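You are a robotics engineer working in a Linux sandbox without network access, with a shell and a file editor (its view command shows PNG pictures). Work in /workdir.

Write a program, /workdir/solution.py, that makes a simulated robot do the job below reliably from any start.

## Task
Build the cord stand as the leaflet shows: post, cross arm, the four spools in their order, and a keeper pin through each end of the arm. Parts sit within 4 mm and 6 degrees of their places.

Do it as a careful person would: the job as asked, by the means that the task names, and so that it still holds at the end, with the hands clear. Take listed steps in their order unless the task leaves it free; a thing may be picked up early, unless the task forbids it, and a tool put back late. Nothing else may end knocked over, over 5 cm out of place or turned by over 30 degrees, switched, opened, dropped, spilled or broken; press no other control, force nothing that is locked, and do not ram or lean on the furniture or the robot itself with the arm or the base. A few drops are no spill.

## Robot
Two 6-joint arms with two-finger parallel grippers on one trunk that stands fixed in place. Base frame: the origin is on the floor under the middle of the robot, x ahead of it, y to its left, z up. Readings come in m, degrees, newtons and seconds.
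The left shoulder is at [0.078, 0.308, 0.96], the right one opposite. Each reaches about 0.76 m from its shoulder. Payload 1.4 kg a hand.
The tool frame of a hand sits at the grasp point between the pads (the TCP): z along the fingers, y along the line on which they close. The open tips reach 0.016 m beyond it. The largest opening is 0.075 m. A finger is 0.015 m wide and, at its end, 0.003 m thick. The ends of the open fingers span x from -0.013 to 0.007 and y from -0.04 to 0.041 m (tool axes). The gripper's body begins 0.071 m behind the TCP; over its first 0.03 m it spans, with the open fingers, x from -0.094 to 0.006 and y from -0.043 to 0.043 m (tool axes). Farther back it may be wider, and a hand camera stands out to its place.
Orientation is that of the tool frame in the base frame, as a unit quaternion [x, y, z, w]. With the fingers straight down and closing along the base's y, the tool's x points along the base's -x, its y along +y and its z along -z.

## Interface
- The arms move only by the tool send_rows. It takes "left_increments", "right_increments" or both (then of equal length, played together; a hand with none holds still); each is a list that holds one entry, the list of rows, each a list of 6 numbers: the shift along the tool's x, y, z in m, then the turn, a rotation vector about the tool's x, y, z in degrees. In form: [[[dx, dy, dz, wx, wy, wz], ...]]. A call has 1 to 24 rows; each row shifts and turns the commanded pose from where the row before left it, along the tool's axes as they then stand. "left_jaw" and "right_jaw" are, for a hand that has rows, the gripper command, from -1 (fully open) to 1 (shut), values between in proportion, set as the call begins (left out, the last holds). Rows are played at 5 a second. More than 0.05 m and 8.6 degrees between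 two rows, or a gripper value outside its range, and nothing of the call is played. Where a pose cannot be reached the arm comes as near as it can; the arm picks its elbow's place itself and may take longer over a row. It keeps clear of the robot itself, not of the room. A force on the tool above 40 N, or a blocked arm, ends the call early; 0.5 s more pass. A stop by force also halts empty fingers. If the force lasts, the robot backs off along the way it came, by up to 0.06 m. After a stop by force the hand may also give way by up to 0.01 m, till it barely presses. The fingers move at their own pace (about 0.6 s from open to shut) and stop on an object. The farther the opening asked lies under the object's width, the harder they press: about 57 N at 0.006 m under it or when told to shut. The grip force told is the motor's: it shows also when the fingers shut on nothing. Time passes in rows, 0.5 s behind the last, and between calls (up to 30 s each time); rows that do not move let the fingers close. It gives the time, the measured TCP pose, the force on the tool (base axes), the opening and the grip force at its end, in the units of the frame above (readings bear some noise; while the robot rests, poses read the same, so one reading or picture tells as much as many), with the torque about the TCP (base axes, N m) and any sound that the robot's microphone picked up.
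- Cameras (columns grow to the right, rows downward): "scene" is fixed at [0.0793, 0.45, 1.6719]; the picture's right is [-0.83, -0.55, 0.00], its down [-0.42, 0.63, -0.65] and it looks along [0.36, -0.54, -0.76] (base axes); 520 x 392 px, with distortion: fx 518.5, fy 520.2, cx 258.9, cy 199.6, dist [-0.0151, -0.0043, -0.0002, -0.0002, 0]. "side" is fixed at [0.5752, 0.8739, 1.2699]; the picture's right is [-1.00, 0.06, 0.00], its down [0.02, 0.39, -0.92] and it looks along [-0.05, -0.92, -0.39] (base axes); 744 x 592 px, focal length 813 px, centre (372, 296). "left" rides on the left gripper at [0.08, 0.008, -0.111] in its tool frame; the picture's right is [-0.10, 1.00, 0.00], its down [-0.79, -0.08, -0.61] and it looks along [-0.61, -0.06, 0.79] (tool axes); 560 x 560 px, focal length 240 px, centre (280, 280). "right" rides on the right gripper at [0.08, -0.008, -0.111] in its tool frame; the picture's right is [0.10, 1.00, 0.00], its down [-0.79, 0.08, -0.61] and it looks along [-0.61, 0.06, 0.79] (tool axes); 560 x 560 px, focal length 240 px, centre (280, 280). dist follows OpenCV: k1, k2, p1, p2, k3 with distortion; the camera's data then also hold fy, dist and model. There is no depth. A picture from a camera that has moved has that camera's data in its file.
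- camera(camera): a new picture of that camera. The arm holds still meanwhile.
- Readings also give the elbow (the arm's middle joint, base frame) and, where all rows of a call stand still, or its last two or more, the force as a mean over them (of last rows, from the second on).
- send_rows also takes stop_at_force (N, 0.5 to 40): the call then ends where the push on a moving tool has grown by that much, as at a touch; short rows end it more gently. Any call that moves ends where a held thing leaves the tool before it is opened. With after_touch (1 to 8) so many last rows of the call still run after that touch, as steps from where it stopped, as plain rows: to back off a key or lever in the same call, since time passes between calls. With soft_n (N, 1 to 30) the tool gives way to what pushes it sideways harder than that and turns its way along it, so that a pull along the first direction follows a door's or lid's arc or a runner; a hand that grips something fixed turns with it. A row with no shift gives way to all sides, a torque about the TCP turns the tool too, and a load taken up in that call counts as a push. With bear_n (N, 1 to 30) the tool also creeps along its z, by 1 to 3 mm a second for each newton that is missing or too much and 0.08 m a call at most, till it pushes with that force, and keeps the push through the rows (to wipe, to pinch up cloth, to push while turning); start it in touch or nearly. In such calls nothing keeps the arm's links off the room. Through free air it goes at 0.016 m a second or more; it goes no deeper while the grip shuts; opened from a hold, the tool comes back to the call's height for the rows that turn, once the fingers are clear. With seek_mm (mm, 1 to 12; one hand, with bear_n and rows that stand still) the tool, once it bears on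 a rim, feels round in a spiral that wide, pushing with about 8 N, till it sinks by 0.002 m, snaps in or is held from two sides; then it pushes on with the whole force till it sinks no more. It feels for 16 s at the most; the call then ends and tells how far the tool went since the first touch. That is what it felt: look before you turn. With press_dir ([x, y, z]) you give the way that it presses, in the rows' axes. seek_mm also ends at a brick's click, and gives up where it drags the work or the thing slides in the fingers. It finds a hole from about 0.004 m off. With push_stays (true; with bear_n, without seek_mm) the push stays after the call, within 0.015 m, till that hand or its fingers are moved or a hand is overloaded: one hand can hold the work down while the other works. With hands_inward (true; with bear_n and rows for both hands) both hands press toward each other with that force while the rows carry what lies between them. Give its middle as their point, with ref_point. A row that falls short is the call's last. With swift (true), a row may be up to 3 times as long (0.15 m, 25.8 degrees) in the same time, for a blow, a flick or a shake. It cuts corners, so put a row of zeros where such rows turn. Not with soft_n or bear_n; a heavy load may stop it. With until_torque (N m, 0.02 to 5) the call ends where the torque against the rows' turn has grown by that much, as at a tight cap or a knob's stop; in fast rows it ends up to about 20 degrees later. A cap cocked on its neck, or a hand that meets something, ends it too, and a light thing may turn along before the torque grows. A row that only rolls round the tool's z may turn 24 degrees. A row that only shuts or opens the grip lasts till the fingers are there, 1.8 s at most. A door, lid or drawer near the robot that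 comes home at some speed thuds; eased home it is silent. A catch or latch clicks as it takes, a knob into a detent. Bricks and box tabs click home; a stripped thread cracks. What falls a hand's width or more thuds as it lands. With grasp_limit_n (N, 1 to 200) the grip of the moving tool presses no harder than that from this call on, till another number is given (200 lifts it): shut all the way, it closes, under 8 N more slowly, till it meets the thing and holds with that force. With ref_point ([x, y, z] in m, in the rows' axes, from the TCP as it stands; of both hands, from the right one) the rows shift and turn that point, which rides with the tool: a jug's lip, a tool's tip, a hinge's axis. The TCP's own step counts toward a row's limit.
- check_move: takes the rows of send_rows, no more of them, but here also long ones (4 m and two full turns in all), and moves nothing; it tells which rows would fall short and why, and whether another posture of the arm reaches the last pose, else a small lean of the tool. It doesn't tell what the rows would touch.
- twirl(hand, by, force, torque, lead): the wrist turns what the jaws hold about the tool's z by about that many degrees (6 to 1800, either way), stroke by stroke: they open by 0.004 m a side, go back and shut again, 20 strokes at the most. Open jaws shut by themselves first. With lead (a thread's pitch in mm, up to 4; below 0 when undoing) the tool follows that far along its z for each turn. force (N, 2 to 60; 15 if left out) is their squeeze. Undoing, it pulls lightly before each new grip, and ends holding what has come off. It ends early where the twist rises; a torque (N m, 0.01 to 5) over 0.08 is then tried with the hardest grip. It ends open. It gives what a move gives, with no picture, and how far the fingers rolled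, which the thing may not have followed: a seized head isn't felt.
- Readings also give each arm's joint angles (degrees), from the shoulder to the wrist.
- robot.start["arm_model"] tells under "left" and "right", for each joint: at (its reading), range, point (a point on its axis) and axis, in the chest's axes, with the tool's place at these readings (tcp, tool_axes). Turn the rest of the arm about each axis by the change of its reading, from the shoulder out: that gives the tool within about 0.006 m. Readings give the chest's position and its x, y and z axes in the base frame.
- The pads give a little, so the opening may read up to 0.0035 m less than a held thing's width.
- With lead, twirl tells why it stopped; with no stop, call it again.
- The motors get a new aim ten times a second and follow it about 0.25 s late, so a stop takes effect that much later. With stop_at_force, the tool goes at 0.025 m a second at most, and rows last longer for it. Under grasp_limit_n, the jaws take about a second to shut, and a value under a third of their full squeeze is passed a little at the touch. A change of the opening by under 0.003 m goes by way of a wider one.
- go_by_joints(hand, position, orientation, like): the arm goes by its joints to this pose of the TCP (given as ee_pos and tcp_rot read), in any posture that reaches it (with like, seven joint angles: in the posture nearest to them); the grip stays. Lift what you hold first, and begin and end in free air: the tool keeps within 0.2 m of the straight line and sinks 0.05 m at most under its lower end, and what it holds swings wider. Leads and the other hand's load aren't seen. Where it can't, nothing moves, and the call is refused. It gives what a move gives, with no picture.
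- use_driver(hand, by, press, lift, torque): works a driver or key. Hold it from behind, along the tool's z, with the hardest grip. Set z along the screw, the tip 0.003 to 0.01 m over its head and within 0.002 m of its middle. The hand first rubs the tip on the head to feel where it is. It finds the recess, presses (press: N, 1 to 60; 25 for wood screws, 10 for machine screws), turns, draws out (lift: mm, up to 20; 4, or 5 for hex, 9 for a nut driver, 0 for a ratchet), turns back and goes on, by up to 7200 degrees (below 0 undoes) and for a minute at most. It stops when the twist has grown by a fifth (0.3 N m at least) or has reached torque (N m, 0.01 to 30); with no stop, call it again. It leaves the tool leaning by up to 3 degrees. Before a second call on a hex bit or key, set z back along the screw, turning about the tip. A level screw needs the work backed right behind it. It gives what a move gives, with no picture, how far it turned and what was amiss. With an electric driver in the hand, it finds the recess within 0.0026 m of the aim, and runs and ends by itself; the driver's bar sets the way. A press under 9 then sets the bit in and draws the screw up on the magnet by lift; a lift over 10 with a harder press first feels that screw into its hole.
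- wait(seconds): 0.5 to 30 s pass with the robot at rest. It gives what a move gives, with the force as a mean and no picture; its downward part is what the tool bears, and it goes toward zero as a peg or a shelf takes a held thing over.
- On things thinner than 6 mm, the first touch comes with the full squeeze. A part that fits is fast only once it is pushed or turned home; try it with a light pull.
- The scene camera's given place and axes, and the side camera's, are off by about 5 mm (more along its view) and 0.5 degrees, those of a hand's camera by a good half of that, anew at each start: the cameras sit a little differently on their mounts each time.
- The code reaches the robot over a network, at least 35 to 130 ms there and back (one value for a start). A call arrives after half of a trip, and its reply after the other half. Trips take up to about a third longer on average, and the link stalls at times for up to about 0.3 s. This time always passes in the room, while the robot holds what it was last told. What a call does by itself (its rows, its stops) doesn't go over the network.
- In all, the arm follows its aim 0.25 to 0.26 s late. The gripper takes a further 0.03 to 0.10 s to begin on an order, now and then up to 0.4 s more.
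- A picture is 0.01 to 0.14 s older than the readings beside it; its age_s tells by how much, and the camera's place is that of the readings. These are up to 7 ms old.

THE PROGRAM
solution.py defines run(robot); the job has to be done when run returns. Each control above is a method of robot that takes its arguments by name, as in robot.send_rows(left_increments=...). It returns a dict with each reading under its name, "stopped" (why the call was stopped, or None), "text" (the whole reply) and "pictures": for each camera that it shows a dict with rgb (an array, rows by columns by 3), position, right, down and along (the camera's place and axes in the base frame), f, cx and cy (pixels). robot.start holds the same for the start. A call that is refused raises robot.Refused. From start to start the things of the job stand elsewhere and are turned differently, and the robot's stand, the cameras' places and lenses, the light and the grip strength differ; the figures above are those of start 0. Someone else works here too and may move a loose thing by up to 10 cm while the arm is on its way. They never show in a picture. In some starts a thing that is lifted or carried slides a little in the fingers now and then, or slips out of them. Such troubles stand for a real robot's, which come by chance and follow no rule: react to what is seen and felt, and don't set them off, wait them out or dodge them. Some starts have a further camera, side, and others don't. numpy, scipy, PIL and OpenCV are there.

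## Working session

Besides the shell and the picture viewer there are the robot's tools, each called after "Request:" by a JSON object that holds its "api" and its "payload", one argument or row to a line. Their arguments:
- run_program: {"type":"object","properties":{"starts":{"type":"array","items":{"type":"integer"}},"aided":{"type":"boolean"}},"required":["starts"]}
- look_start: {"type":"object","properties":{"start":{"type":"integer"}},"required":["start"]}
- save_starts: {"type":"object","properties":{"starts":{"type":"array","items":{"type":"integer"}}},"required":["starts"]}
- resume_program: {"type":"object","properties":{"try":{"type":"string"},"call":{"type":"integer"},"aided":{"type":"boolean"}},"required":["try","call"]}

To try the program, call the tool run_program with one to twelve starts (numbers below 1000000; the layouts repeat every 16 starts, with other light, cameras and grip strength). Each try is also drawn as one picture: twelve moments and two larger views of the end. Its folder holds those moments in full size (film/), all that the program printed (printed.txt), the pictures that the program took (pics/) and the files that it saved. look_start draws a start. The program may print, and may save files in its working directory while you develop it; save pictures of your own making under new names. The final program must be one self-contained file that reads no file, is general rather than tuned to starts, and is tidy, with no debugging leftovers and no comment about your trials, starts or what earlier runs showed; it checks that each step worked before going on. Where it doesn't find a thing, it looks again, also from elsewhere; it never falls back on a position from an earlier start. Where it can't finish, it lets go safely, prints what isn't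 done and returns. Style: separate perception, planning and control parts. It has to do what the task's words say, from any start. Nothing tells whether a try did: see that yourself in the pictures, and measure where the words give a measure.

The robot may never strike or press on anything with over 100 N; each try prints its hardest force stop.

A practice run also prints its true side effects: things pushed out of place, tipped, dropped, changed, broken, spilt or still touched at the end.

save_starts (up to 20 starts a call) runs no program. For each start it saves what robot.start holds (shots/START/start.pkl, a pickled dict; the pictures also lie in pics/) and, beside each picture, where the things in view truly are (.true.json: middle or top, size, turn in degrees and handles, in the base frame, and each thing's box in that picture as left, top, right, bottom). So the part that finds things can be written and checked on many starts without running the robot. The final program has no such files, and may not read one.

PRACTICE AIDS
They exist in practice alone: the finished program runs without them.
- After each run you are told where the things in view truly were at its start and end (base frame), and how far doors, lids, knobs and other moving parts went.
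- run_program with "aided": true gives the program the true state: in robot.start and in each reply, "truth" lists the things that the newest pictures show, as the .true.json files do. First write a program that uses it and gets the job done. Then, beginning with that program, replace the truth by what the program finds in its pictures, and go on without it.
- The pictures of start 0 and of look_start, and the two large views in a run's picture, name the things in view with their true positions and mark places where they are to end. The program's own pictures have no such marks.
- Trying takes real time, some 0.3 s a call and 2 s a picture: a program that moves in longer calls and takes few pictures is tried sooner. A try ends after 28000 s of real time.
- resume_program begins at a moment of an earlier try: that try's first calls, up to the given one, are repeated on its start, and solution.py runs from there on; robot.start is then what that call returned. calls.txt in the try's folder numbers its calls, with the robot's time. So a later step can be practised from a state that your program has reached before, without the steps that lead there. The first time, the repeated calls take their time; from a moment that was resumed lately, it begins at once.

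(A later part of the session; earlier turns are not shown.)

```bash
cd /workdir; cat src/c_colour.py src/d_fit.py
```

```text
# ============================================================================
# PERCEPTION
# ============================================================================
# A pixel's tone is its log brightness, its log red over green and its log blue over green.
# Per material: the usual tone, its spread, and the correlation of the last two.

TONES = {
    TABLE: ((5.17, 0.07, -0.24), (0.24, 0.025, 0.035), -0.3),
    BOARD: ((4.84, -0.22, 0.13), (0.24, 0.035, 0.035), -0.5),
    WOOD: ((4.83, 0.19, -0.37), (0.38, 0.056, 0.077), -0.8),
    PLATE: ((4.45, -0.04, 0.00), (0.25, 0.027, 0.030), -0.2),
    STEEL: ((4.95, -0.03, -0.04), (0.35, 0.036, 0.053), -0.7),
    HOLE: ((3.30, 0.10, -0.10), (0.45, 0.300, 0.300), 0.0),
    YELLOW: ((4.87, 0.14, -1.02), (0.30, 0.050, 0.210), -0.6),
    HAND: ((4.10, -0.04, -0.03), (0.50, 0.030, 0.040), -0.3),
    RED: ((4.11, 1.08, -0.12), (0.30, 0.120, 0.060), -0.3),
    BLACK: ((3.80, -0.01, -0.03), (0.31, 0.042, 0.058), -0.6),
    BLUE: ((4.28, -0.48, 0.61), (0.32, 0.085, 0.080), -0.7),
    GREEN: ((4.12, -0.76, -0.64), (0.30, 0.110, 0.090), 0.4),
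    RED_CORD: ((5.00, 0.45, -0.07), (0.30, 0.110, 0.032), -0.4),
    BLACK_CORD: ((4.78, -0.02, -0.04), (0.38, 0.025, 0.033), -0.3),
    BLUE_CORD: ((5.06, -0.22, 0.29), (0.30, 0.050, 0.055), -0.6),
    GREEN_CORD: ((5.00, -0.36, -0.30), (0.28, 0.070, 0.060), 0.7),
}


def usual_tone(stuff):
    return np.array(TONES[stuff][0], np.float32)


def colour_odds(tones, stuff):
    """Log odds that pixels show this material and not just anything."""
    if stuff == ANY:
        return np.zeros(tones.shape[:-1], np.float32)
    _, sigmas, rho = TONES[stuff]
    light, red, blue = np.moveaxis((tones - usual_tone(stuff)) / np.float32(sigmas), -1, 0)
    off = light ** 2 + red ** 2 + (blue - rho * red) ** 2 / (1 - rho ** 2)
    peak = float(0.05 / np.prod(sigmas) / np.sqrt(1 - rho ** 2))
    return np.log(peak * (1 + off / 4) ** -3.5 + 0.03)


# ----------------------------------------------------------------------------
# Fitting shapes to pictures
# ----------------------------------------------------------------------------

class Node:
    """A rigid frame placed relative to a parent, with the covariance of that placement."""

    def __init__(self, T, parent=None, shape=None, cov=None):
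        self.T, self.parent, self.shape, self.cov = T, parent, shape, cov

    def world(self):
        return self.T if self.parent is None else self.parent.world() @ self.T

    def chain(self):
        return [self] + ([] if self.parent is None else self.parent.chain())

    def hang_on(self, parent):
        """Change the parent and stay in place."""
        T = self.world()
        self.parent, self.T = parent, T if parent is None else inv(parent.world()) @ T


def cast(things, origin, rays):
    """Distance, material and index of the thing that each unit ray meets first."""
    depth = np.full(len(rays), np.inf)
    stuff = np.full(len(rays), ANY)
    owner = np.full(len(rays), -1)
    for index, thing in enumerate(things):
        T = thing.world()
        eye = apply(inv(T), origin)
        to = apply(T, thing.shape.centre) - origin
        near = np.flatnonzero(to @ to - (rays @ to) ** 2 < thing.shape.radius ** 2)
        local = rays[near] @ T[:3, :3]
        for solid in thing.shape.solids if len(near) else ():
            to = solid.centre - eye
            some = np.flatnonzero(to @ to - (local @ to) ** 2 < solid.radius ** 2)
            if len(some):
                t = solid.entry(eye, local[some])
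                nearer = t < depth[near[some]]
                hit = near[some[nearer]]
                depth[hit], stuff[hit], owner[hit] = t[nearer], solid.stuff, index
    return depth, stuff, owner


def sample(image, pixels):
    """Bilinear samples of an image at a 2-d array of pixels."""
    pixels = pixels.astype(np.float32)
    return cv2.remap(image, pixels[..., 0], pixels[..., 1], cv2.INTER_LINEAR, borderMode=cv2.BORDER_REPLICATE)


class View:
    """A picture, the node that carries its camera, and the robot's pieces as they then stood."""

    COARSE = 3

    def __init__(self, picture, eye, robot):
        self.eye, self.robot = eye, robot
        self.f = picture["f"]
        self.centre = np.array([picture["cx"], picture["cy"]]) - 0.5
        rgb = picture["rgb"].astype(np.float32)
        if "dist" in picture:
            lens = np.array([[self.f, 0, self.centre[0]], [0, picture["fy"], self.centre[1]], [0, 0, 1]])
            square = lens.copy()
            square[1, 1] = self.f
            maps = cv2.initUndistortRectifyMap(lens, np.array(picture["dist"], float), None, square,
                                               rgb.shape[1::-1], cv2.CV_32FC1)
            rgb = cv2.remap(rgb, *maps, cv2.INTER_LINEAR, borderMode=cv2.BORDER_REPLICATE)
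        self.rgb = rgb
        self.size = np.array(rgb.shape[1::-1])
        log = np.log(cv2.GaussianBlur(rgb, (0, 0), 0.6) + 10)
        self.tones = np.dstack([log.mean(2), log[..., 0] - log[..., 1], log[..., 2] - log[..., 1]])

    def project(self, points):
        """Pixels and depths of world points."""
        T = self.eye.world()
        local = (points - T[:3, 3]) @ T[:3, :3]
        return self.centre + self.f * local[..., :2] / np.maximum(local[..., 2:], 1e-3), local[..., 2]

    def rays(self, pixels):
        """The camera's place and the unit rays through pixels, in the world."""
        T = self.eye.world()
        flat = (pixels - self.centre) / self.f
        return T[:3, 3], unit(np.concatenate([flat, np.ones_like(flat[..., :1])], -1) @ T[:3, :3].T)

    def inside(self, pixels, border=3):
        return ((pixels >= border) & (pixels <= self.size - 1 - border)).all(-1)

    def expect(self, things):
        """Per pixel: how far off the nearest of these things and of the robot is, and its material."""
        step = self.COARSE
        grid = np.dstack(np.meshgrid(*[np.arange(step // 2, n + step, step) for n in self.size]))
        depth, stuff, _ = cast(things + self.robot, *self.rays(grid.reshape(-1, 2)))
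        return [a.reshape(grid.shape[:2]).repeat(step, 0).repeat(step, 1)[:self.size[1], :self.size[0]]
                for a in (depth, stuff)]

    def balance(self, stuff):
        """Take the light's colour and strength out, by where the table and the board are expected."""
        casts, counts = [], []
        for known in (TABLE, BOARD):
            tones = self.tones[::4, ::4][stuff[::4, ::4] == known]
            own, other = (norm((tones - usual_tone(k))[:, 1:]) for k in (known, TABLE + BOARD - known))
            tones = tones[(own < other) & (own < 0.33)]
            if len(tones) > 30:
                casts.append(np.median(tones, 0) - usual_tone(known))
                counts.append(min(len(tones), 600))
        if casts:
            self.tones -= np.average(casts, 0, counts).astype(np.float32)


class Edges:
    """The edge samples of one thing that a view should show, and where it does show them."""

    def __init__(self, view, thing, scene):
        self.view, self.thing = view, thing
        shape, T = thing.shape, thing.world()
        origin = view.eye.world()[:3, 3]
        sight = unit(apply(inv(T), origin) - shape.points)
        facing1, facing2 = (sight * shape.face1).sum(1), (sight * shape.face2).sum(1)
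        keep = ((facing1 > 0) != (facing2 > 0)) | (shape.sharp & (facing1 > 0) & (facing2 > 0))
        keep &= ~shape.marked | (facing1 > 0.25)
        index = np.flatnonzero(keep)
        pixels, depth = view.project(apply(T, shape.points[index]))
        seen = view.inside(pixels) & (depth > 0.03)
        index, pixels = index[seen], pixels[seen]
        points = shape.points[index]
        along = view.project(apply(T, points + 1e-4 * shape.tangents[index]))[0] - pixels
        outward = view.project(apply(T, points + 1e-4 * shape.out[index]))[0] - pixels
        span = norm(along) * shape.lengths[index] / 1e-4
        normals = unit(along[:, ::-1] * [1, -1])
        normals *= np.where((normals * outward).sum(1) < 0, -1, 1)[:, None]
        rays = view.rays(np.vstack([pixels, pixels - 1.2 * normals, pixels + 2.5 * normals]))[1]
        reach, stuff, owner = (a.reshape(3, -1) for a in cast(scene + view.robot, origin, rays))
        distance = norm(apply(T, points) - origin)
        own, marked = shape.stuff[index], shape.marked[index]
        good = (reach[0] > distance - 1.5 * MM) & (marked | (stuff[2] != own))
        good &= marked | (reach[2] > distance - 4 * MM) & (reach[1] > distance - 20 * MM)
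        good &= ~marked | (owner[2] == owner[0]) | (reach[2] > distance)
        self.index, self.points, self.normals = index[good], points[good], normals[good]
        self.inner, self.outer = own[good], stuff[2][good]
        self.weights = np.minimum(span[good], 8) / 8
        self.found = pixels[good]
        self.trust = np.zeros(len(self.index))

    def residuals(self):
        pixels = self.view.project(apply(self.thing.world(), self.points))[0]
        return ((self.found - pixels) * self.normals).sum(1)

    def jacobian(self, free):
        """Motion of the samples across their edges, in pixels per nudge of each free node."""
        eye = self.view.eye.world()
        points = apply(self.thing.world(), self.points)
        local = apply(inv(eye), points)
        z = local[:, 2:]
        pull = np.c_[self.normals, -(self.normals * local[:, :2]).sum(1, keepdims=True) / z]
        pull = (self.view.f / z * pull) @ eye[:3, :3].T
        J = np.zeros((len(points), 6 * len(free)))
        for i, node in enumerate(free):
            sign = (node in self.thing.chain()) - (node in self.view.eye.chain())
            if sign:
                T = node.world()
                J[:, 6 * i:6 * i + 3] = sign * pull @ T[:3, :3]
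                J[:, 6 * i + 3:6 * i + 6] = sign * np.cross(points - T[:3, 3], pull) @ T[:3, :3]
        return J

    def search(self, sigmas):
        """Look across each edge, about as far as its place is uncertain, for the colour step."""
        if not len(self.points):
            return
        view, rows = self.view, np.arange(len(self.points))
        pixels = view.project(apply(self.thing.world(), self.points))[0]
        reach = int(np.clip(2.5 * np.percentile(sigmas, 90), 3, 24)) + 3
        steps = np.arange(-2 * reach, 2 * reach + 1) / 2
        lines = pixels[:, None] + steps[:, None] * self.normals[:, None]
        side = self.normals[:, None, ::-1] * [1, -1]
        colour = (sample(view.rgb, lines - side) + sample(view.rgb, lines) + sample(view.rgb, lines + side)) / 3
        slope = np.zeros(colour.shape[:2])
        slope[:, 2:-2] = norm(colour[:, 4:] - colour[:, :-4] + colour[:, 3:-1] - colour[:, 1:-3])
        contrast = slope / (colour.mean(2) + 40)
        tones, match = sample(view.tones, lines), np.zeros_like(slope)
        for stuff in np.union1d(self.inner, self.outer):
            sign = (self.inner == stuff).astype(int) - (self.outer == stuff)
            some = np.flatnonzero(sign)
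            match[some] += sign[some, None] * colour_odds(tones[some], stuff)
        hole = self.inner == HOLE
        match[hole] = 8 * (tones[hole, :, :1].mean(1) - tones[hole, :, 0])
        match = np.tanh(match / 3)
        step = np.zeros_like(slope)
        step[:, 5:-5] = (match[:, :-10] + match[:, 2:-8] - match[:, 8:-2] - match[:, 10:]) / 4
        peak = np.zeros(slope.shape, bool)
        peak[:, 5:-5] = (slope[:, 5:-5] >= slope[:, 4:-6]) & (slope[:, 5:-5] > slope[:, 6:-4])
        plain = ((self.inner == STEEL) | (self.outer == STEEL))[:, None]
        merit = np.clip(np.where(plain, 0.4 + 0.6 * step, 0.05 + step), 0, 1) * np.clip(contrast / 0.3, 0, 1)
        score = peak * merit * np.exp(-0.5 * (steps / (1.0 + 1.5 * sigmas[:, None])) ** 2)
        best = np.clip(score.argmax(1), 1, len(steps) - 2)
        before, at, after = slope[rows, best - 1], slope[rows, best], slope[rows, best + 1]
        offset = steps[best] + np.clip(0.25 * (after - before) / (2 * at - before - after + 1e-6), -0.25, 0.25)
        self.found = pixels + offset[:, None] * self.normals
        self.trust = np.where(score[rows, best] > 0.01, merit[rows, best], 0) * view.inside(self.found, 1)


def support(sets, *things):
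    """Share of the things' expected outline that was found in its place, and its length in pixels."""
    sets = [edges for edges in sets if edges.thing in things]
    total = sum(edges.weights.sum() for edges in sets)
    agree = sum(edges.weights @ ((np.abs(edges.residuals()) < 1.0) & (edges.trust > 0.2)) for edges in sets)
    return (agree / total if total else 0.0), 8 * total


EDGE_NOISE = 0.6


def fit(views, things, scene, free, rounds=5, head_start=None):
    """Move the free nodes until the things' outlines meet the views; the nodes' covariances are priors.

    head_start is a better guess for the first node, with its covariance. Returns the edges as
    last matched, and the covariance of each free node after the fit.
    """
    means = [node.T.copy() for node in free]
    prior = block_diag(*[np.linalg.inv(node.cov) for node in free])
    doubt = block_diag(*[node.cov for node in free])
    if head_start is not None:
        free[0].T = head_start[0]
        doubt[:6, :6] = np.linalg.inv(prior[:6, :6] + np.linalg.inv(head_start[1]))
    sets, information = [], prior
    for _ in range(rounds):
        sets = [Edges(view, thing, scene) for view in views for thing in things]
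        J = np.vstack([edges.jacobian(free) for edges in sets])
        sigmas = np.sqrt(((J @ doubt) * J).sum(1))
        for edges, part in zip(sets, np.split(sigmas, np.cumsum([len(e.points) for e in sets])[:-1])):
            edges.search(part)
        weights = np.concatenate([edges.weights * edges.trust for edges in sets]) / EDGE_NOISE ** 2
        for scale in (1.0, 0.5, 0.25, 0.12):
            residuals = np.concatenate([edges.residuals() for edges in sets])
            w = weights / (1 + (residuals / (0.5 + scale * sigmas)) ** 2) ** 2
            information = prior + J.T @ (J * w[:, None])
            back = np.concatenate([gap(node.T, mean) for node, mean in zip(free, means)])
            x = np.linalg.solve(information, J.T @ (w * residuals) + prior @ back)
            for node, part in zip(free, x.reshape(-1, 6)):
                node.T = nudge(node.T, part)
        doubt = 0.2 * doubt + np.linalg.inv(information)
    after = np.linalg.inv(information)
    return sets, [after[6 * i:6 * i + 6, 6 * i:6 * i + 6] for i in range(len(free))]


def climb(score, mean, cov, rounds=6, count=200):
    """Random search that narrows down on the best-scoring vector; returns it and its score."""
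    random, best = np.random.default_rng(1), mean
    for _ in range(rounds):
        trials = np.vstack([best, random.multivariate_normal(mean, cov, count, method="eigh")])
        scores = score(trials)
        elite = trials[np.argsort(-scores)[:count // 10]]
        best, mean, cov = elite[0], elite.mean(0), 0.15 * cov + np.cov(elite.T)
    return best, scores.max()
```

```bash
cd /workdir; cat src/e_world.py
```

```text
# ----------------------------------------------------------------------------
# What is known: the robot's own body, and the things on the table
# ----------------------------------------------------------------------------

class Calibration:
    """A Kalman filter for the difference between an arm's motors and its true joints and tool."""

    BASE, TIP, OFFSET, SAG, PLAY, LOCAL = (slice(k, k + 6) for k in range(0, 36, 6))
    LOCAL_SIGMA = np.array([0.06, 0.06, 0.08, 0.14, 0.12, 0.12]) * DEG

    def __init__(self, chain):
        self.chain = chain
        self.x = np.zeros(36)
        self.x[self.PLAY] = -0.12 * DEG
        self.P = block_diag(spread(12, 12, 12, 0.4, 0.5, 0.5), spread(0.7, 0.7, 0.7, 0.3, 0.3, 0.3),
                            np.diag((np.array([1.0, 1.0, 1.0, 3.0, 3.0, 2.5]) * DEG) ** 2),
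                            np.diag((np.array([0.01, 0.1, 0.15, 0.7, 0.8, 0.5]) * DEG) ** 2),
                            np.eye(6) * (0.1 * DEG) ** 2, np.diag(self.LOCAL_SIGMA ** 2))

    def bend(self, torque, slack):
        """True joint angles less motor angles."""
        x = self.x
        return x[self.OFFSET] + x[self.SAG] * torque + x[self.PLAY] * slack + x[self.LOCAL]

    def base(self):
        return nudge(pose(p=self.chain.base), self.x[self.BASE]) @ pose(p=-self.chain.base)

    def frames(self, q):
        """True poses of the links and the tool at true joint angles."""
        base = self.base()
        *links, tool = (base @ T for T in self.chain.frames(q))
        return [*links, nudge(tool, self.x[self.TIP])]

    def fk(self, q):
        return self.frames(q)[3]

    def ik(self, T):
        return self.chain.ik(inv(self.base()) @ T @ inv(nudge(np.eye(4), self.x[self.TIP])))

    def margin(self, q):
        return np.minimum(self.chain.margin(q), self.chain.margin(q - self.x[self.OFFSET]))

    def sensitivity(self, q, torque, slack):
        """The tool's motion, in its own axes, per unit of each unknown."""
        tool = self.chain.fk(q)
        joints = block_diag(tool[:3, :3].T, tool[:3, :3].T) @ self.chain.jacobian(q)
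        return np.hstack([adjoint(inv(tool) @ pose(p=self.chain.base)), np.eye(6),
                          joints, joints * torque, joints * slack, joints])

    def travel(self, angle):
        """What was learned only for the last posture fades as the joints move away from it."""
        keep = np.ones(36)
        keep[self.LOCAL] = np.exp(-angle / (25 * DEG))
        self.x *= keep
        self.P *= np.outer(keep, keep)
        self.P[self.LOCAL, self.LOCAL] += np.diag((1 - keep[self.LOCAL] ** 2) * self.LOCAL_SIGMA ** 2)

    def absorb(self, H, before, after, change):
        """Take in a fit that moved the tool by change and shrank its covariance from before to after."""
        gain = self.P @ H.T @ np.linalg.inv(before)
        self.x += gain @ change
        self.P -= gain @ (before - after) @ gain.T


class Body:
    """One arm as it truly stands: joints, tool, fingers, camera and what it holds."""

    READING_NOISE = spread(0.15, 0.15, 0.15, 0.04, 0.04, 0.04)
    GEAR_PLAY = 0.15 * DEG

    def __init__(self, start, side):
        self.side = side
        self.chain = Chain(start, side)
        self.model = Calibration(self.chain)
        self.mount, self.mount_cov = MOUNTS[side], spread(2, 2, 3.5, 0.25, 0.25, 0.25)
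        self.mount_pictures, self.held = 0, None
        self.motors, self.slack = None, np.zeros(6)
        self.read(start)

    def read(self, reply):
        """Take in a reading; the TCP's place refines the rounded joint angles."""
        motors = np.array(reply[self.side + "_joint angles"])[REAL_JOINTS] * DEG
        J = self.chain.jacobian(motors)[:3]
        miss = np.array(reply[self.side + "_ee_pos"]) - self.chain.fk(motors)[:3, 3]
        motors += J.T @ np.linalg.solve(J @ J.T + 0.12 ** 2 * np.eye(3), miss)
        if self.motors is not None:
            change = motors - self.motors
            self.slack = np.clip(self.slack + change * (np.abs(change) > 0.11 * DEG) / self.GEAR_PLAY, -1, 1)
            self.model.travel(np.maximum(np.abs(change) - 0.11 * DEG, 0).sum())
        self.motors, self.opening = motors, reply[self.side + "_grip_width"]
        self.force = np.array(reply[self.side + "_wrist_force"])
        self.place()

    def load_torque(self, q):
        """Torque of the held part's weight about each joint."""
        if self.held is None:
            return np.zeros(6)
        return -9.81 * self.held.kind.mass * self.chain.jacobian(q, apply(self.held.T, self.held.shape.centre))[2]

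    def torque(self, q):
        return self.chain.weight_torque(q) + self.load_torque(q)

    def place(self):
        """Make new nodes for the present posture; earlier views keep the old ones."""
        torque = self.torque(self.motors)
        self.q = self.motors + self.model.bend(torque, self.slack)
        self.H = self.model.sensitivity(self.q, torque, self.slack)
        *links, tool = self.model.frames(self.q)
        self.tool = Node(tool, cov=self.H @ self.model.P @ self.H.T + self.READING_NOISE)
        self.eye = Node(self.mount, self.tool, cov=self.mount_cov)
        self.fingers = [Node(shift(y=k * self.opening / 2), self.tool, FINGER_SHAPES[k]) for k in (1, -1)]
        self.links = [Node(T, None, shape) for T, shape in zip(links, LINKS)]
        self.palm, self.camera = Node(np.eye(4), self.tool, PALM), Node(np.eye(4), self.tool, CAMERA)
        if self.held is not None:
            self.held.parent = self.tool

    def pieces(self):
        return self.fingers + self.links + [self.palm, self.camera]


class Rest:
    """A way in which a part can lie, and the patch by which it then shows from above."""

    def __init__(self, R, anchor, sway, height, length, width, stuffs):
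        self.T = pose(R) @ pose(p=-np.array(anchor) * MM)
        self.sway = np.array(sway) * DEG
        self.height, self.length, self.width, self.stuffs = height * MM, length * MM, width * MM, stuffs


class Kind:
    """A sort of part: its shape, mass, the turns that leave it the same, and the ways it lies.

    The first few of these ways are steady enough to leave the part in on purpose.
    """

    def __init__(self, name, shape, mass, twins, rests, steady=2):
        self.name, self.shape, self.mass, self.twins = name, shape, mass, twins
        self.rests, self.steady = rests, steady
        self.round = len(twins) > 4


class Part(Node):
    """A part of the kit. It is lost (place unknown), loose, held or built in."""

    def __init__(self, name, kind):
        super().__init__(np.eye(4), None, kind.shape, None)
        self.name, self.kind, self.state = name, kind, "lost"

    def centre(self):
        return apply(self.world(), self.shape.centre)


ON_SIDE = spin(1, np.pi / 2)
AROUND = turn(2, np.arange(0, 360, 10))


def post_kind():
    return Kind("post", post_shape(), 0.04, turn(2, [0, 90, 180, 270]),
                [Rest(ON_SIDE, (0, 0, 62), (4, 4), 14, 100, 16, [WOOD]),
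                 Rest(np.eye(3), (0, 0, 62), (0.3, 0.3), 62, 16, 16, [WOOD])])


def arm_kind():
    rests = [Rest(spin(0, roll * DEG), (0, 0, ROD_HEIGHT), (4, 12), height, 236, 8, [STEEL, WOOD])
             for roll, height in ((0, 26), (90, 17), (180, 11))]
    return Kind("arm", arm_shape(), 0.12, turn(2, [0, 180]), rests)


def spool_kind(colour):
    stuffs = [colour, colour + CORD]
    return Kind("spool", spool_shape(colour), 0.04, np.vstack([AROUND, AROUND @ turn(0, 180)]),
                [Rest(ON_SIDE, ORIGIN, (9, 0.1), 24, 34, 34, stuffs),
                 Rest(np.eye(3), ORIGIN, (5, 5), 20, 34, 34, stuffs)])


def pin_kind():
    return Kind("pin", pin_shape(), 0.005, AROUND,
                [Rest(ON_SIDE, ORIGIN, (5, 0.1), 6.4, 9, 9, [YELLOW]),
                 Rest(np.eye(3), ORIGIN, (1, 1), PIN_TIP, 9, 9, [YELLOW]),
                 Rest(spin(0, np.pi), ORIGIN, (1, 1), HEAD_HALF, 9, 9, [YELLOW])], steady=1)


class World:
    """The things on the table. The board's pose, once found, anchors the world frame."""

    CELL = 2 * MM
    AREA = np.array([[-0.28, -0.64], [0.36, 0.64]])

    def __init__(self):
        self.board = Node(np.eye(4), None, board_shape())
        self.table = Node(np.eye(4), self.board, table_shape())
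        self.foot = Node(pose(p=np.array(FOOT_ON_BOARD) * MM), self.board, foot_shape(),
                         spread(2, 2, 0.05, 0.02, 0.02, 1))
        self.post, self.arm = Part("post", post_kind()), Part("cross arm", arm_kind())
        self.spools = [Part(name + " spool", spool_kind(colour)) for name, colour
                       in (("red", RED), ("black", BLACK), ("blue", BLUE), ("green", GREEN))]
        pin = pin_kind()
        self.pins = [Part("keeper pin", pin), Part("keeper pin", pin)]
        self.parts = [self.post, self.arm, *self.spools, *self.pins]
        self.leaflet = None
        self.cells = np.dstack(np.meshgrid(*[np.arange(a, b, self.CELL) for a, b in self.AREA.T], indexing="ij"))
        self.chart()

    def chart(self):
        """Map the height and material of whatever a part can lie on, in the board's frame."""
        far, T = 50.0, self.board.world()
        rays = unit(at_height(self.cells.reshape(-1, 2), -far)) @ T[:3, :3].T
        depth, stuff, _ = cast(self.furniture(), apply(T, far * EZ), rays)
        self.heights = (far + depth * (rays @ T[:3, 2])).reshape(self.cells.shape[:2])
        self.stuffs = stuff.reshape(self.cells.shape[:2])

    def ground(self, points):
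        """Height of the surface under world points."""
        T = self.board.T
        index = np.round((((points - T[:3, 3]) @ T[:3, :2]) - self.AREA[0]) / self.CELL).astype(int)
        index = np.clip(index, 0, np.array(self.heights.shape) - 1)
        return T[2, 3] + self.heights[index[..., 0], index[..., 1]]

    def set_down(self, T, shape):
        """The poses T, raised or lowered until the shape just touches the surface."""
        points = apply(T, shape.probes)
        return moved(T, (self.ground(points) - points[..., 2]).max(-1)[..., None] * EZ)

    def furniture(self):
        return [self.table, self.board, self.foot]

    def with_state(self, *states):
        return [part for part in self.parts if part.state in states]

    def things(self, *but):
        """Everything whose place is known."""
        return self.furniture() + [part for part in self.with_state("loose", "held", "built") if part not in but]

    def sockets(self, part):
        """Poses in which the board holds such a part upright."""
        places = {"post": [HOLDER_ON_BOARD], "pin": [(-75.1, y, PIN_TIP + 1) for y in (-225.2, -280.2)]}
        return [self.board.T @ pose(p=np.array(p) * MM) for p in places.get(part.kind.name, ())]
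```

```bash
cd /workdir; cat src/f_eyes.py
```

```text
# ----------------------------------------------------------------------------
# Looking: the board, the hands' true places, and the parts
# ----------------------------------------------------------------------------

def lookup(image, pixels, outside):
    """Nearest-pixel values of an image."""
    index = np.round(np.clip(pixels, -2, 9999)).astype(int)
    within = (index >= 0).all(-1) & (index < image.shape[1::-1]).all(-1)
    return np.where(within, image[index[..., 1] * within, index[..., 0] * within], outside)


def wide(image):
    """Only those bright areas of a map that are wider than any part, or that run off its rim."""
    padded = np.pad(image, 20, constant_values=1)
    return cv2.morphologyEx(padded, cv2.MORPH_OPEN, np.ones((21, 21)))[20:-20, 20:-20]


class Evidence:
    """How much better each pixel of a view suits a part than what is known to be there."""

    def __init__(self, view, things):
        self.view = view
        self.depth, stuff = view.expect(things)
        self.usual = np.zeros(stuff.shape, np.float32)
        for known in np.unique(stuff):
            self.usual[stuff == known] = colour_odds(view.tones[stuff == known], known)
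        self.plain = cv2.morphologyEx(stuff.astype(np.uint8), cv2.MORPH_GRADIENT, np.ones((3, 3))) == 0
        self.floor = (stuff != TABLE) | (self.usual > np.maximum(colour_odds(view.tones, STEEL), 0))
        self._gains = {}

    def gain(self, stuff):
        if stuff not in self._gains:
            odds = colour_odds(self.view.tones, stuff) - self.usual
            self._gains[stuff] = (np.tanh(odds / 3) * self.plain).astype(np.float32)
        return self._gains[stuff]

    def visible(self, points):
        """Pixels of world points, their distances, and which of them nothing known hides."""
        pixels, depth = self.view.project(points)
        distance = norm(points - self.view.eye.world()[:3, 3])
        return pixels, distance, (depth > 0.03) & (lookup(self.depth, pixels, 0) > distance - 4 * MM)

    def vote(self, shape, T):
        """For each pose of a shape: the gain over its visible skin, and that skin's size in pixels."""
        points = apply(T, shape.skin)
        pixels, distance, seen = self.visible(points)
        normals = shape.skin_normals @ np.swapaxes(T[..., :3, :3], -1, -2)
        facing = ((self.view.eye.world()[:3, 3] - points) * normals).sum(-1) / distance
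        area = seen * np.maximum(facing, 0) * shape.skin_area * (self.view.f / distance) ** 2
        gains = np.zeros(area.shape)
        for stuff in np.unique(shape.skin_stuff):
            some = shape.skin_stuff == stuff
            gains[..., some] = lookup(self.gain(stuff), pixels[..., some, :], 0)
        return (gains * area).sum(-1), area.sum(-1)


class Finder:
    """Searches a set of views for parts whose place is not known."""

    def __init__(self, world, views):
        self.world, self.views = world, views
        self.evidence = [Evidence(view, world.things()) for view in views]
        self.off_table = wide(1 - self._from_above(0, lambda e: e.floor)[0]) > 0.55

    def leaflet(self):
        """A solid that covers the leaflet: the wide thing behind the board, leaning away."""
        cells = self.world.cells[::2, ::2]
        behind = self.off_table & (cells[..., 0] > BOARD_HALF[0] * MM) & (np.abs(cells[..., 1]) < 0.42)
        _, labels, stats, _ = cv2.connectedComponentsWithStats(behind.astype(np.uint8))
        if len(stats) < 2 or stats[1:, cv2.CC_STAT_AREA].max() < 100:
            return None
        patch = cells[labels == 1 + stats[1:, cv2.CC_STAT_AREA].argmax()]
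        base = at_height(cv2.convexHull(patch.astype(np.float32))[:, 0], -BOARD_THICK * MM)
        shape = Shape(10)
        shape.solids.append(Solid(np.vstack([base, base + (0.2, 0, 0), base + (0.12, 0, 0.24)]), ANY))
        return Node(np.eye(4), self.world.board, shape.done())

    def _from_above(self, height, image_of):
        """An image of every view, laid on the map at a height and averaged; and the number of views."""
        world = self.world
        level = np.minimum(world.heights, 0)[::2, ::2, None] + height
        points = apply(world.board.T, np.dstack([world.cells[::2, ::2], level]))
        total, count = np.zeros(level.shape[:2], np.float32), np.zeros(level.shape[:2], np.float32)
        for evidence in self.evidence:
            pixels, distance, seen = evidence.visible(points)
            weight = seen * np.minimum(evidence.view.f / distance / 600, 1)
            total += weight * lookup(image_of(evidence), pixels, 0)
            count += weight
        return total / (count + 0.2), points

    def _candidates(self, rest, near):
        """Places and headings (x, y, yaw) at which the map shows the patch of a part lying so."""
        cell = 2 * self.world.CELL
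        gain, points = self._from_above(rest.height, lambda e: np.max([e.gain(s) for s in rest.stuffs], 0))
        gain = np.where(self.off_table, -0.5, gain - 2 * wide(np.maximum(cv2.dilate(gain, np.ones((3, 3))), 0)))
        reach = int(rest.length / cell / 2) + 2
        offsets = np.dstack(np.mgrid[-reach:reach + 1, -reach:reach + 1]) * cell
        yaws = np.arange(0, 180, 3 if rest.length > 2 * rest.width else 180) * DEG
        responses = []
        for yaw in yaws:
            along = np.abs(offsets @ spin(2, yaw)[:2, :2])
            kernel = np.clip((np.array([rest.length, rest.width]) / 2 - along) / cell + 0.5, 0, 1).prod(2)
            responses.append(cv2.filter2D(gain.astype(np.float32), -1, kernel / kernel.sum()))
        best, heading = np.max(responses, 0), yaws[np.argmax(responses, 0)]
        if near is not None:
            best[norm(points[..., :2] - near[0][:2]) > near[1]] = -1
        found = []
        while len(found) < 3 and best.max() > 0.08:
            at = np.unravel_index(best.argmax(), best.shape)
            found.append((*points[at][:2], heading[at] + np.arctan2(*self.world.board.T[1::-1, 0])))
            best[norm(points[..., :2] - points[at][:2]) < max(0.02, rest.length / 3)] = -1
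        return found

    def merit(self, shape, T):
        """The mean gain over the shape's skin; a pose that shows little of it counts for less."""
        votes = [evidence.vote(shape, T) for evidence in self.evidence]
        return sum(gain / np.sqrt(area + 20) for gain, area in votes)

    def _settle(self, part, rest, x, y, yaw):
        """The resting pose near a candidate that best explains the colours."""
        def poses(v):
            R = spin(2, v[:, 2]) @ spin(1, v[:, 3]) @ spin(0, v[:, 4])
            return self.world.set_down(pose(R, at_height(v[:, :2], 0)) @ rest.T, part.shape)

        def score(v):
            return self.merit(part.shape, poses(v)) - 0.15 * ((v[:, 3:] / rest.sway) ** 2).sum(1)

        long = rest.length > 2 * rest.width
        yaws = yaw + np.arange(0, 360, 180 if long else 15) * DEG
        first = np.array([(x, y, a, 0, 0) for a in yaws])
        sigmas = np.r_[5 * MM, 5 * MM, (2 if long else 20) * DEG, rest.sway]
        best, merit = climb(score, first[score(first).argmax()], np.diag(sigmas ** 2), 5, 80)
        return merit, poses(best[None])[0]

    def find(self, part, near=None):
        """Look for one part, anywhere or within near = (point, radius). True if it was found."""
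        world = self.world
        guesses = [self._settle(part, rest, *at) for rest in part.kind.rests for at in self._candidates(rest, near)]
        guesses = [T for _, T in sorted(guesses, key=lambda guess: -guess[0])[:4]]
        others, results = world.things(part), []
        for T in guesses + world.sockets(part):
            trial = Node(T, None, part.shape, loose_doubt(part.kind, T, 2.5, 5))
            sets, (cov,) = fit(self.views, [trial], others + [trial], [trial], 4)
            share, length = support(sets, trial)
            gain, area = np.sum([evidence.vote(part.shape, trial.T) for evidence in self.evidence], 0)
            room = min(thing.shape.distance(apply(inv(thing.world()) @ trial.T, part.shape.probes)).min()
                       for thing in others if thing is not world.board)
            if share > 0.58 and length > 40 and gain > 0.1 * area and room > -4 * MM:
                results.append((share + 0.5 * gain / area, trial.T, cov))
        if not results:
            return False
        _, part.T, part.cov = max(results, key=lambda result: result[0])
        part.parent, part.state = None, "loose"
        self.evidence = [Evidence(view, world.things()) for view in self.views]
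        return True


def in_axes_of(T, cov):
    """A covariance given in the outer frame's axes, as seen in the axes of T."""
    R = block_diag(T[:3, :3], T[:3, :3])
    return R.T @ cov @ R


def about_centre(kind, cov):
    """A part's covariance from that of its middle; a round part's spin is not estimated."""
    if kind.round:
        cov = cov.copy()
        cov[5, :], cov[:, 5], cov[5, 5] = 0, 0, (0.05 * DEG) ** 2
    to_centre = adjoint(pose(p=kind.shape.centre))
    return to_centre @ cov @ to_centre.T


def loose_doubt(kind, T, mm, degrees):
    """Covariance for a part that lies at about T: its height is known better than its place."""
    return about_centre(kind, in_axes_of(T, spread(mm, mm, mm / 2.5, degrees / 1.5, degrees / 1.5, degrees)))


def grip_doubt(kind, T, mm, degrees):
    """Covariance for a part at about T in the tool frame: it slides and turns between the pads."""
    to_part = adjoint(inv(T))
    cov = to_part @ spread(mm, mm / 5, mm, degrees / 4, degrees, degrees / 4) @ to_part.T
    return about_centre(kind, cov) if kind.round else cov


def refit(views, part, scene, doubts):
    """Measure a part anew, doubting its pose more and more until it fits the views.

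    Returns True if it fits, False if it is not there, and None if too little of it shows.
    """
    first, cov = part.T, part.cov
    results = []
    for doubt in doubts:
        part.T, part.cov = first, cov + doubt
        sets, (after,) = fit(views, [part], scene, [part], 4)
        share, length = support(sets, part)
        results.append((share - 0.05 * len(results), length, part.T, after))
        if share > 0.78 or length < 40:
            break
    share, length, T, after = max(results, key=lambda result: result[0])
    fits = share > 0.5 and length >= 40
    part.T, part.cov = (T, after) if fits else (first, cov)
    return True if fits else (False if length >= 70 else None)


class Eyes:
    """Takes pictures and keeps the world and the bodies true to them."""

    def __init__(self, robot, world, bodies):
        self.robot, self.world, self.bodies = robot, world, bodies
        self.fixed = {}
        for name in ("scene", "side"):
            picture = robot.start["pictures"].get(name)
            if picture is not None:
                axes = np.column_stack([picture["right"], picture["down"], picture["along"]])
                self.fixed[name] = Node(pose(Rotation.from_matrix(axes).as_matrix(), picture["position"]),
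                                        cov=spread(8, 8, 14, 0.7, 0.7, 0.7))

    def _take(self, name):
        picture = self.robot.camera(camera=name)["pictures"][name]
        own = self.bodies.get(name)
        pieces = [piece for body in self.bodies.values() if body is not own for piece in body.pieces()]
        if own is None:
            return View(picture, self.fixed[name], pieces)
        return View(picture, own.eye, pieces + own.fingers + [own.palm])

    def _blueness(self, view):
        """+1 where a view shows the board, -1 where it doesn't, 0 where the robot is in the way."""
        free = cv2.erode((view.expect([])[1] == ANY).astype(np.uint8), np.ones((9, 9)))
        blue = np.tanh(6 * (view.tones[..., 2] - view.tones[..., 1] - 0.18))
        return cv2.GaussianBlur(blue * free, (0, 0), 2)

    def _board_pattern(self):
        """Points on and around the board, in its frame, with +1 for those that are blue."""
        world = self.world
        points = np.dstack([world.cells, world.heights])[::5, ::5].reshape(-1, 3)
        signs = np.where(world.stuffs[::5, ::5].ravel() == BOARD, 1.0, -1.0)
        near = (np.abs(points[:, :2]) < (np.array(BOARD_HALF) + 45) * MM).all(1)
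        return points[near], signs[near]

    def find_board(self, with_hands):
        """Place the board, and with it the world. Returns the fixed cameras' views, or None."""
        views = [self._take(name) for name in list(self.fixed) + list(self.bodies) * with_hands]
        maps = [self._blueness(view) for view in views]
        points, signs = self._board_pattern()

        def poses(v):
            return pose(spin(2, v[:, 3]), v[:, :3])

        def score(v):
            placed = apply(poses(v), points)
            agree = sum(lookup(image, view.project(placed)[0], 0) @ signs for view, image in zip(views, maps))
            return agree - 8 * ((v[:, 2] - 0.75) / 0.015) ** 2

        cov = np.diag(np.array([0.08, 0.12, 0.01, 6 * DEG]) ** 2)
        best, agreement = climb(score, np.array([0.47, 0, 0.75, 0]), cov, 9)
        if agreement < 0.25 * len(points):
            return None
        self.world.board.T = poses(best[None])[0]
        return [view for view in views[:len(self.fixed)] if self._register(view, view.eye, True) is not None]

    def _align(self, view, node):
        """Bring a camera whose place is known only roughly near enough for the edges to be found."""
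        points, signs = self._board_pattern()
        points = apply(self.world.board.T, points)
        first, eye_in_node = node.T, inv(node.world()) @ view.eye.world()
        depth = view.project(points)[1]
        weights = signs * np.clip(view.f / np.maximum(depth, 0.1) / 600, 0, 1.5) * (depth > 0.05)
        image, precision = self._blueness(view), np.linalg.inv(node.cov)

        def score(x):
            local = apply(inv(nudge(first, x) @ eye_in_node), points)
            pixels = view.centre + view.f * local[..., :2] / np.maximum(local[..., 2:], 1e-3)
            return lookup(image, pixels, 0) @ weights - 2 * ((x @ precision) * x).sum(1)

        return nudge(first, climb(score, np.zeros(6), 1.5 * node.cov, 8)[0])

    def _register(self, view, node, rough):
        """Fit a camera's node to the board and the foot. Returns its covariance then, or None."""
        world = self.world
        landmarks = [world.board, world.foot]
        first, cov, foot, tones = node.T, node.cov, world.foot.T, view.tones
        for attempt in range(int(rough), 3):
            node.cov = cov * (1, 1, 9)[attempt]
            view.tones = tones.copy()
            node.T = guess = self._align(view, node) if attempt else first
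            view.balance(view.expect(world.things())[1])
            node.T = first
            sets, (after, foot_after) = fit([view], landmarks, world.things(), [node, world.foot], 5,
                                            (guess, spread(5, 5, 5, 1, 1, 1)) if attempt else None)
            share, length = support(sets, *landmarks)
            if share > 0.6 or (length < 100 and not attempt):
                world.foot.cov = foot_after + spread(0.1, 0.1, 0.001, 0.001, 0.001, 0.05)
                information = np.linalg.inv(after) - np.linalg.inv(node.cov) + np.linalg.inv(cov)
                node.cov = after + spread(0.1, 0.1, 0.1, 0.01, 0.01, 0.01)
                return np.linalg.inv(information)
            node.T, node.cov, world.foot.T = first, cov, foot
        return None

    def _fit_mount(self, view, body):
        """The fingers' outline tells how the camera sits on the hand."""
        sets, (cov,) = fit([view], body.fingers, [], [body.eye], 4)
        if support(sets, *body.fingers)[0] > 0.6:
            body.mount, body.mount_cov = body.eye.T, cov + spread(0.2, 0.2, 0.2, 0.02, 0.02, 0.02)
            body.mount_pictures += 1
        body.eye.T = body.mount

    def look(self, name):
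        """A new picture with its camera placed by what it shows, or None if it can't be placed."""
        view = self._take(name)
        body = self.bodies.get(name)
        if body is None:
            return None if self._register(view, view.eye, False) is None else view
        if body.mount_pictures < 3 and body.held is None and body.opening > 0.07:
            self._fit_mount(view, body)
        tool, predicted, before = body.tool, body.tool.T, body.tool.cov
        after = self._register(view, tool, np.trace(before[3:, 3:]) > (1.2 * DEG) ** 2)
        if after is None:
            return None
        body.model.absorb(body.H, before, after, gap(predicted, tool.T))
        body.q = body.model.ik(tool.T)
        return view

    def measure(self, views, part):
        """Measure a part whose pose is about known. True: done, False: it's not there, None: not seen."""
        kind, T = part.kind, part.T
        if part.state == "held":
            doubts = [grip_doubt(kind, T, *by) for by in ((0.3, 0.7), (2.5, 5), (6, 12))]
        elif part.state == "built":
            doubts = [about_centre(kind, spread(*by)) for by in ((0.2,) * 3 + (0.3,) * 3, (2,) * 3 + (2,) * 3)]
        else:
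            doubts = [loose_doubt(kind, T, *by) for by in ((0.8, 1.5), (3, 6), (7, 12))]
        return refit(views, part, self.world.things(), doubts)

    def review(self, view):
        """Measure the loose parts that show well in a view; those that have gone are lost."""
        for part in self.world.with_state("loose"):
            near = norm(part.centre() - view.eye.world()[:3, 3]) < 0.45
            if near and self.measure([view], part) is False:
                part.state = "lost"
```

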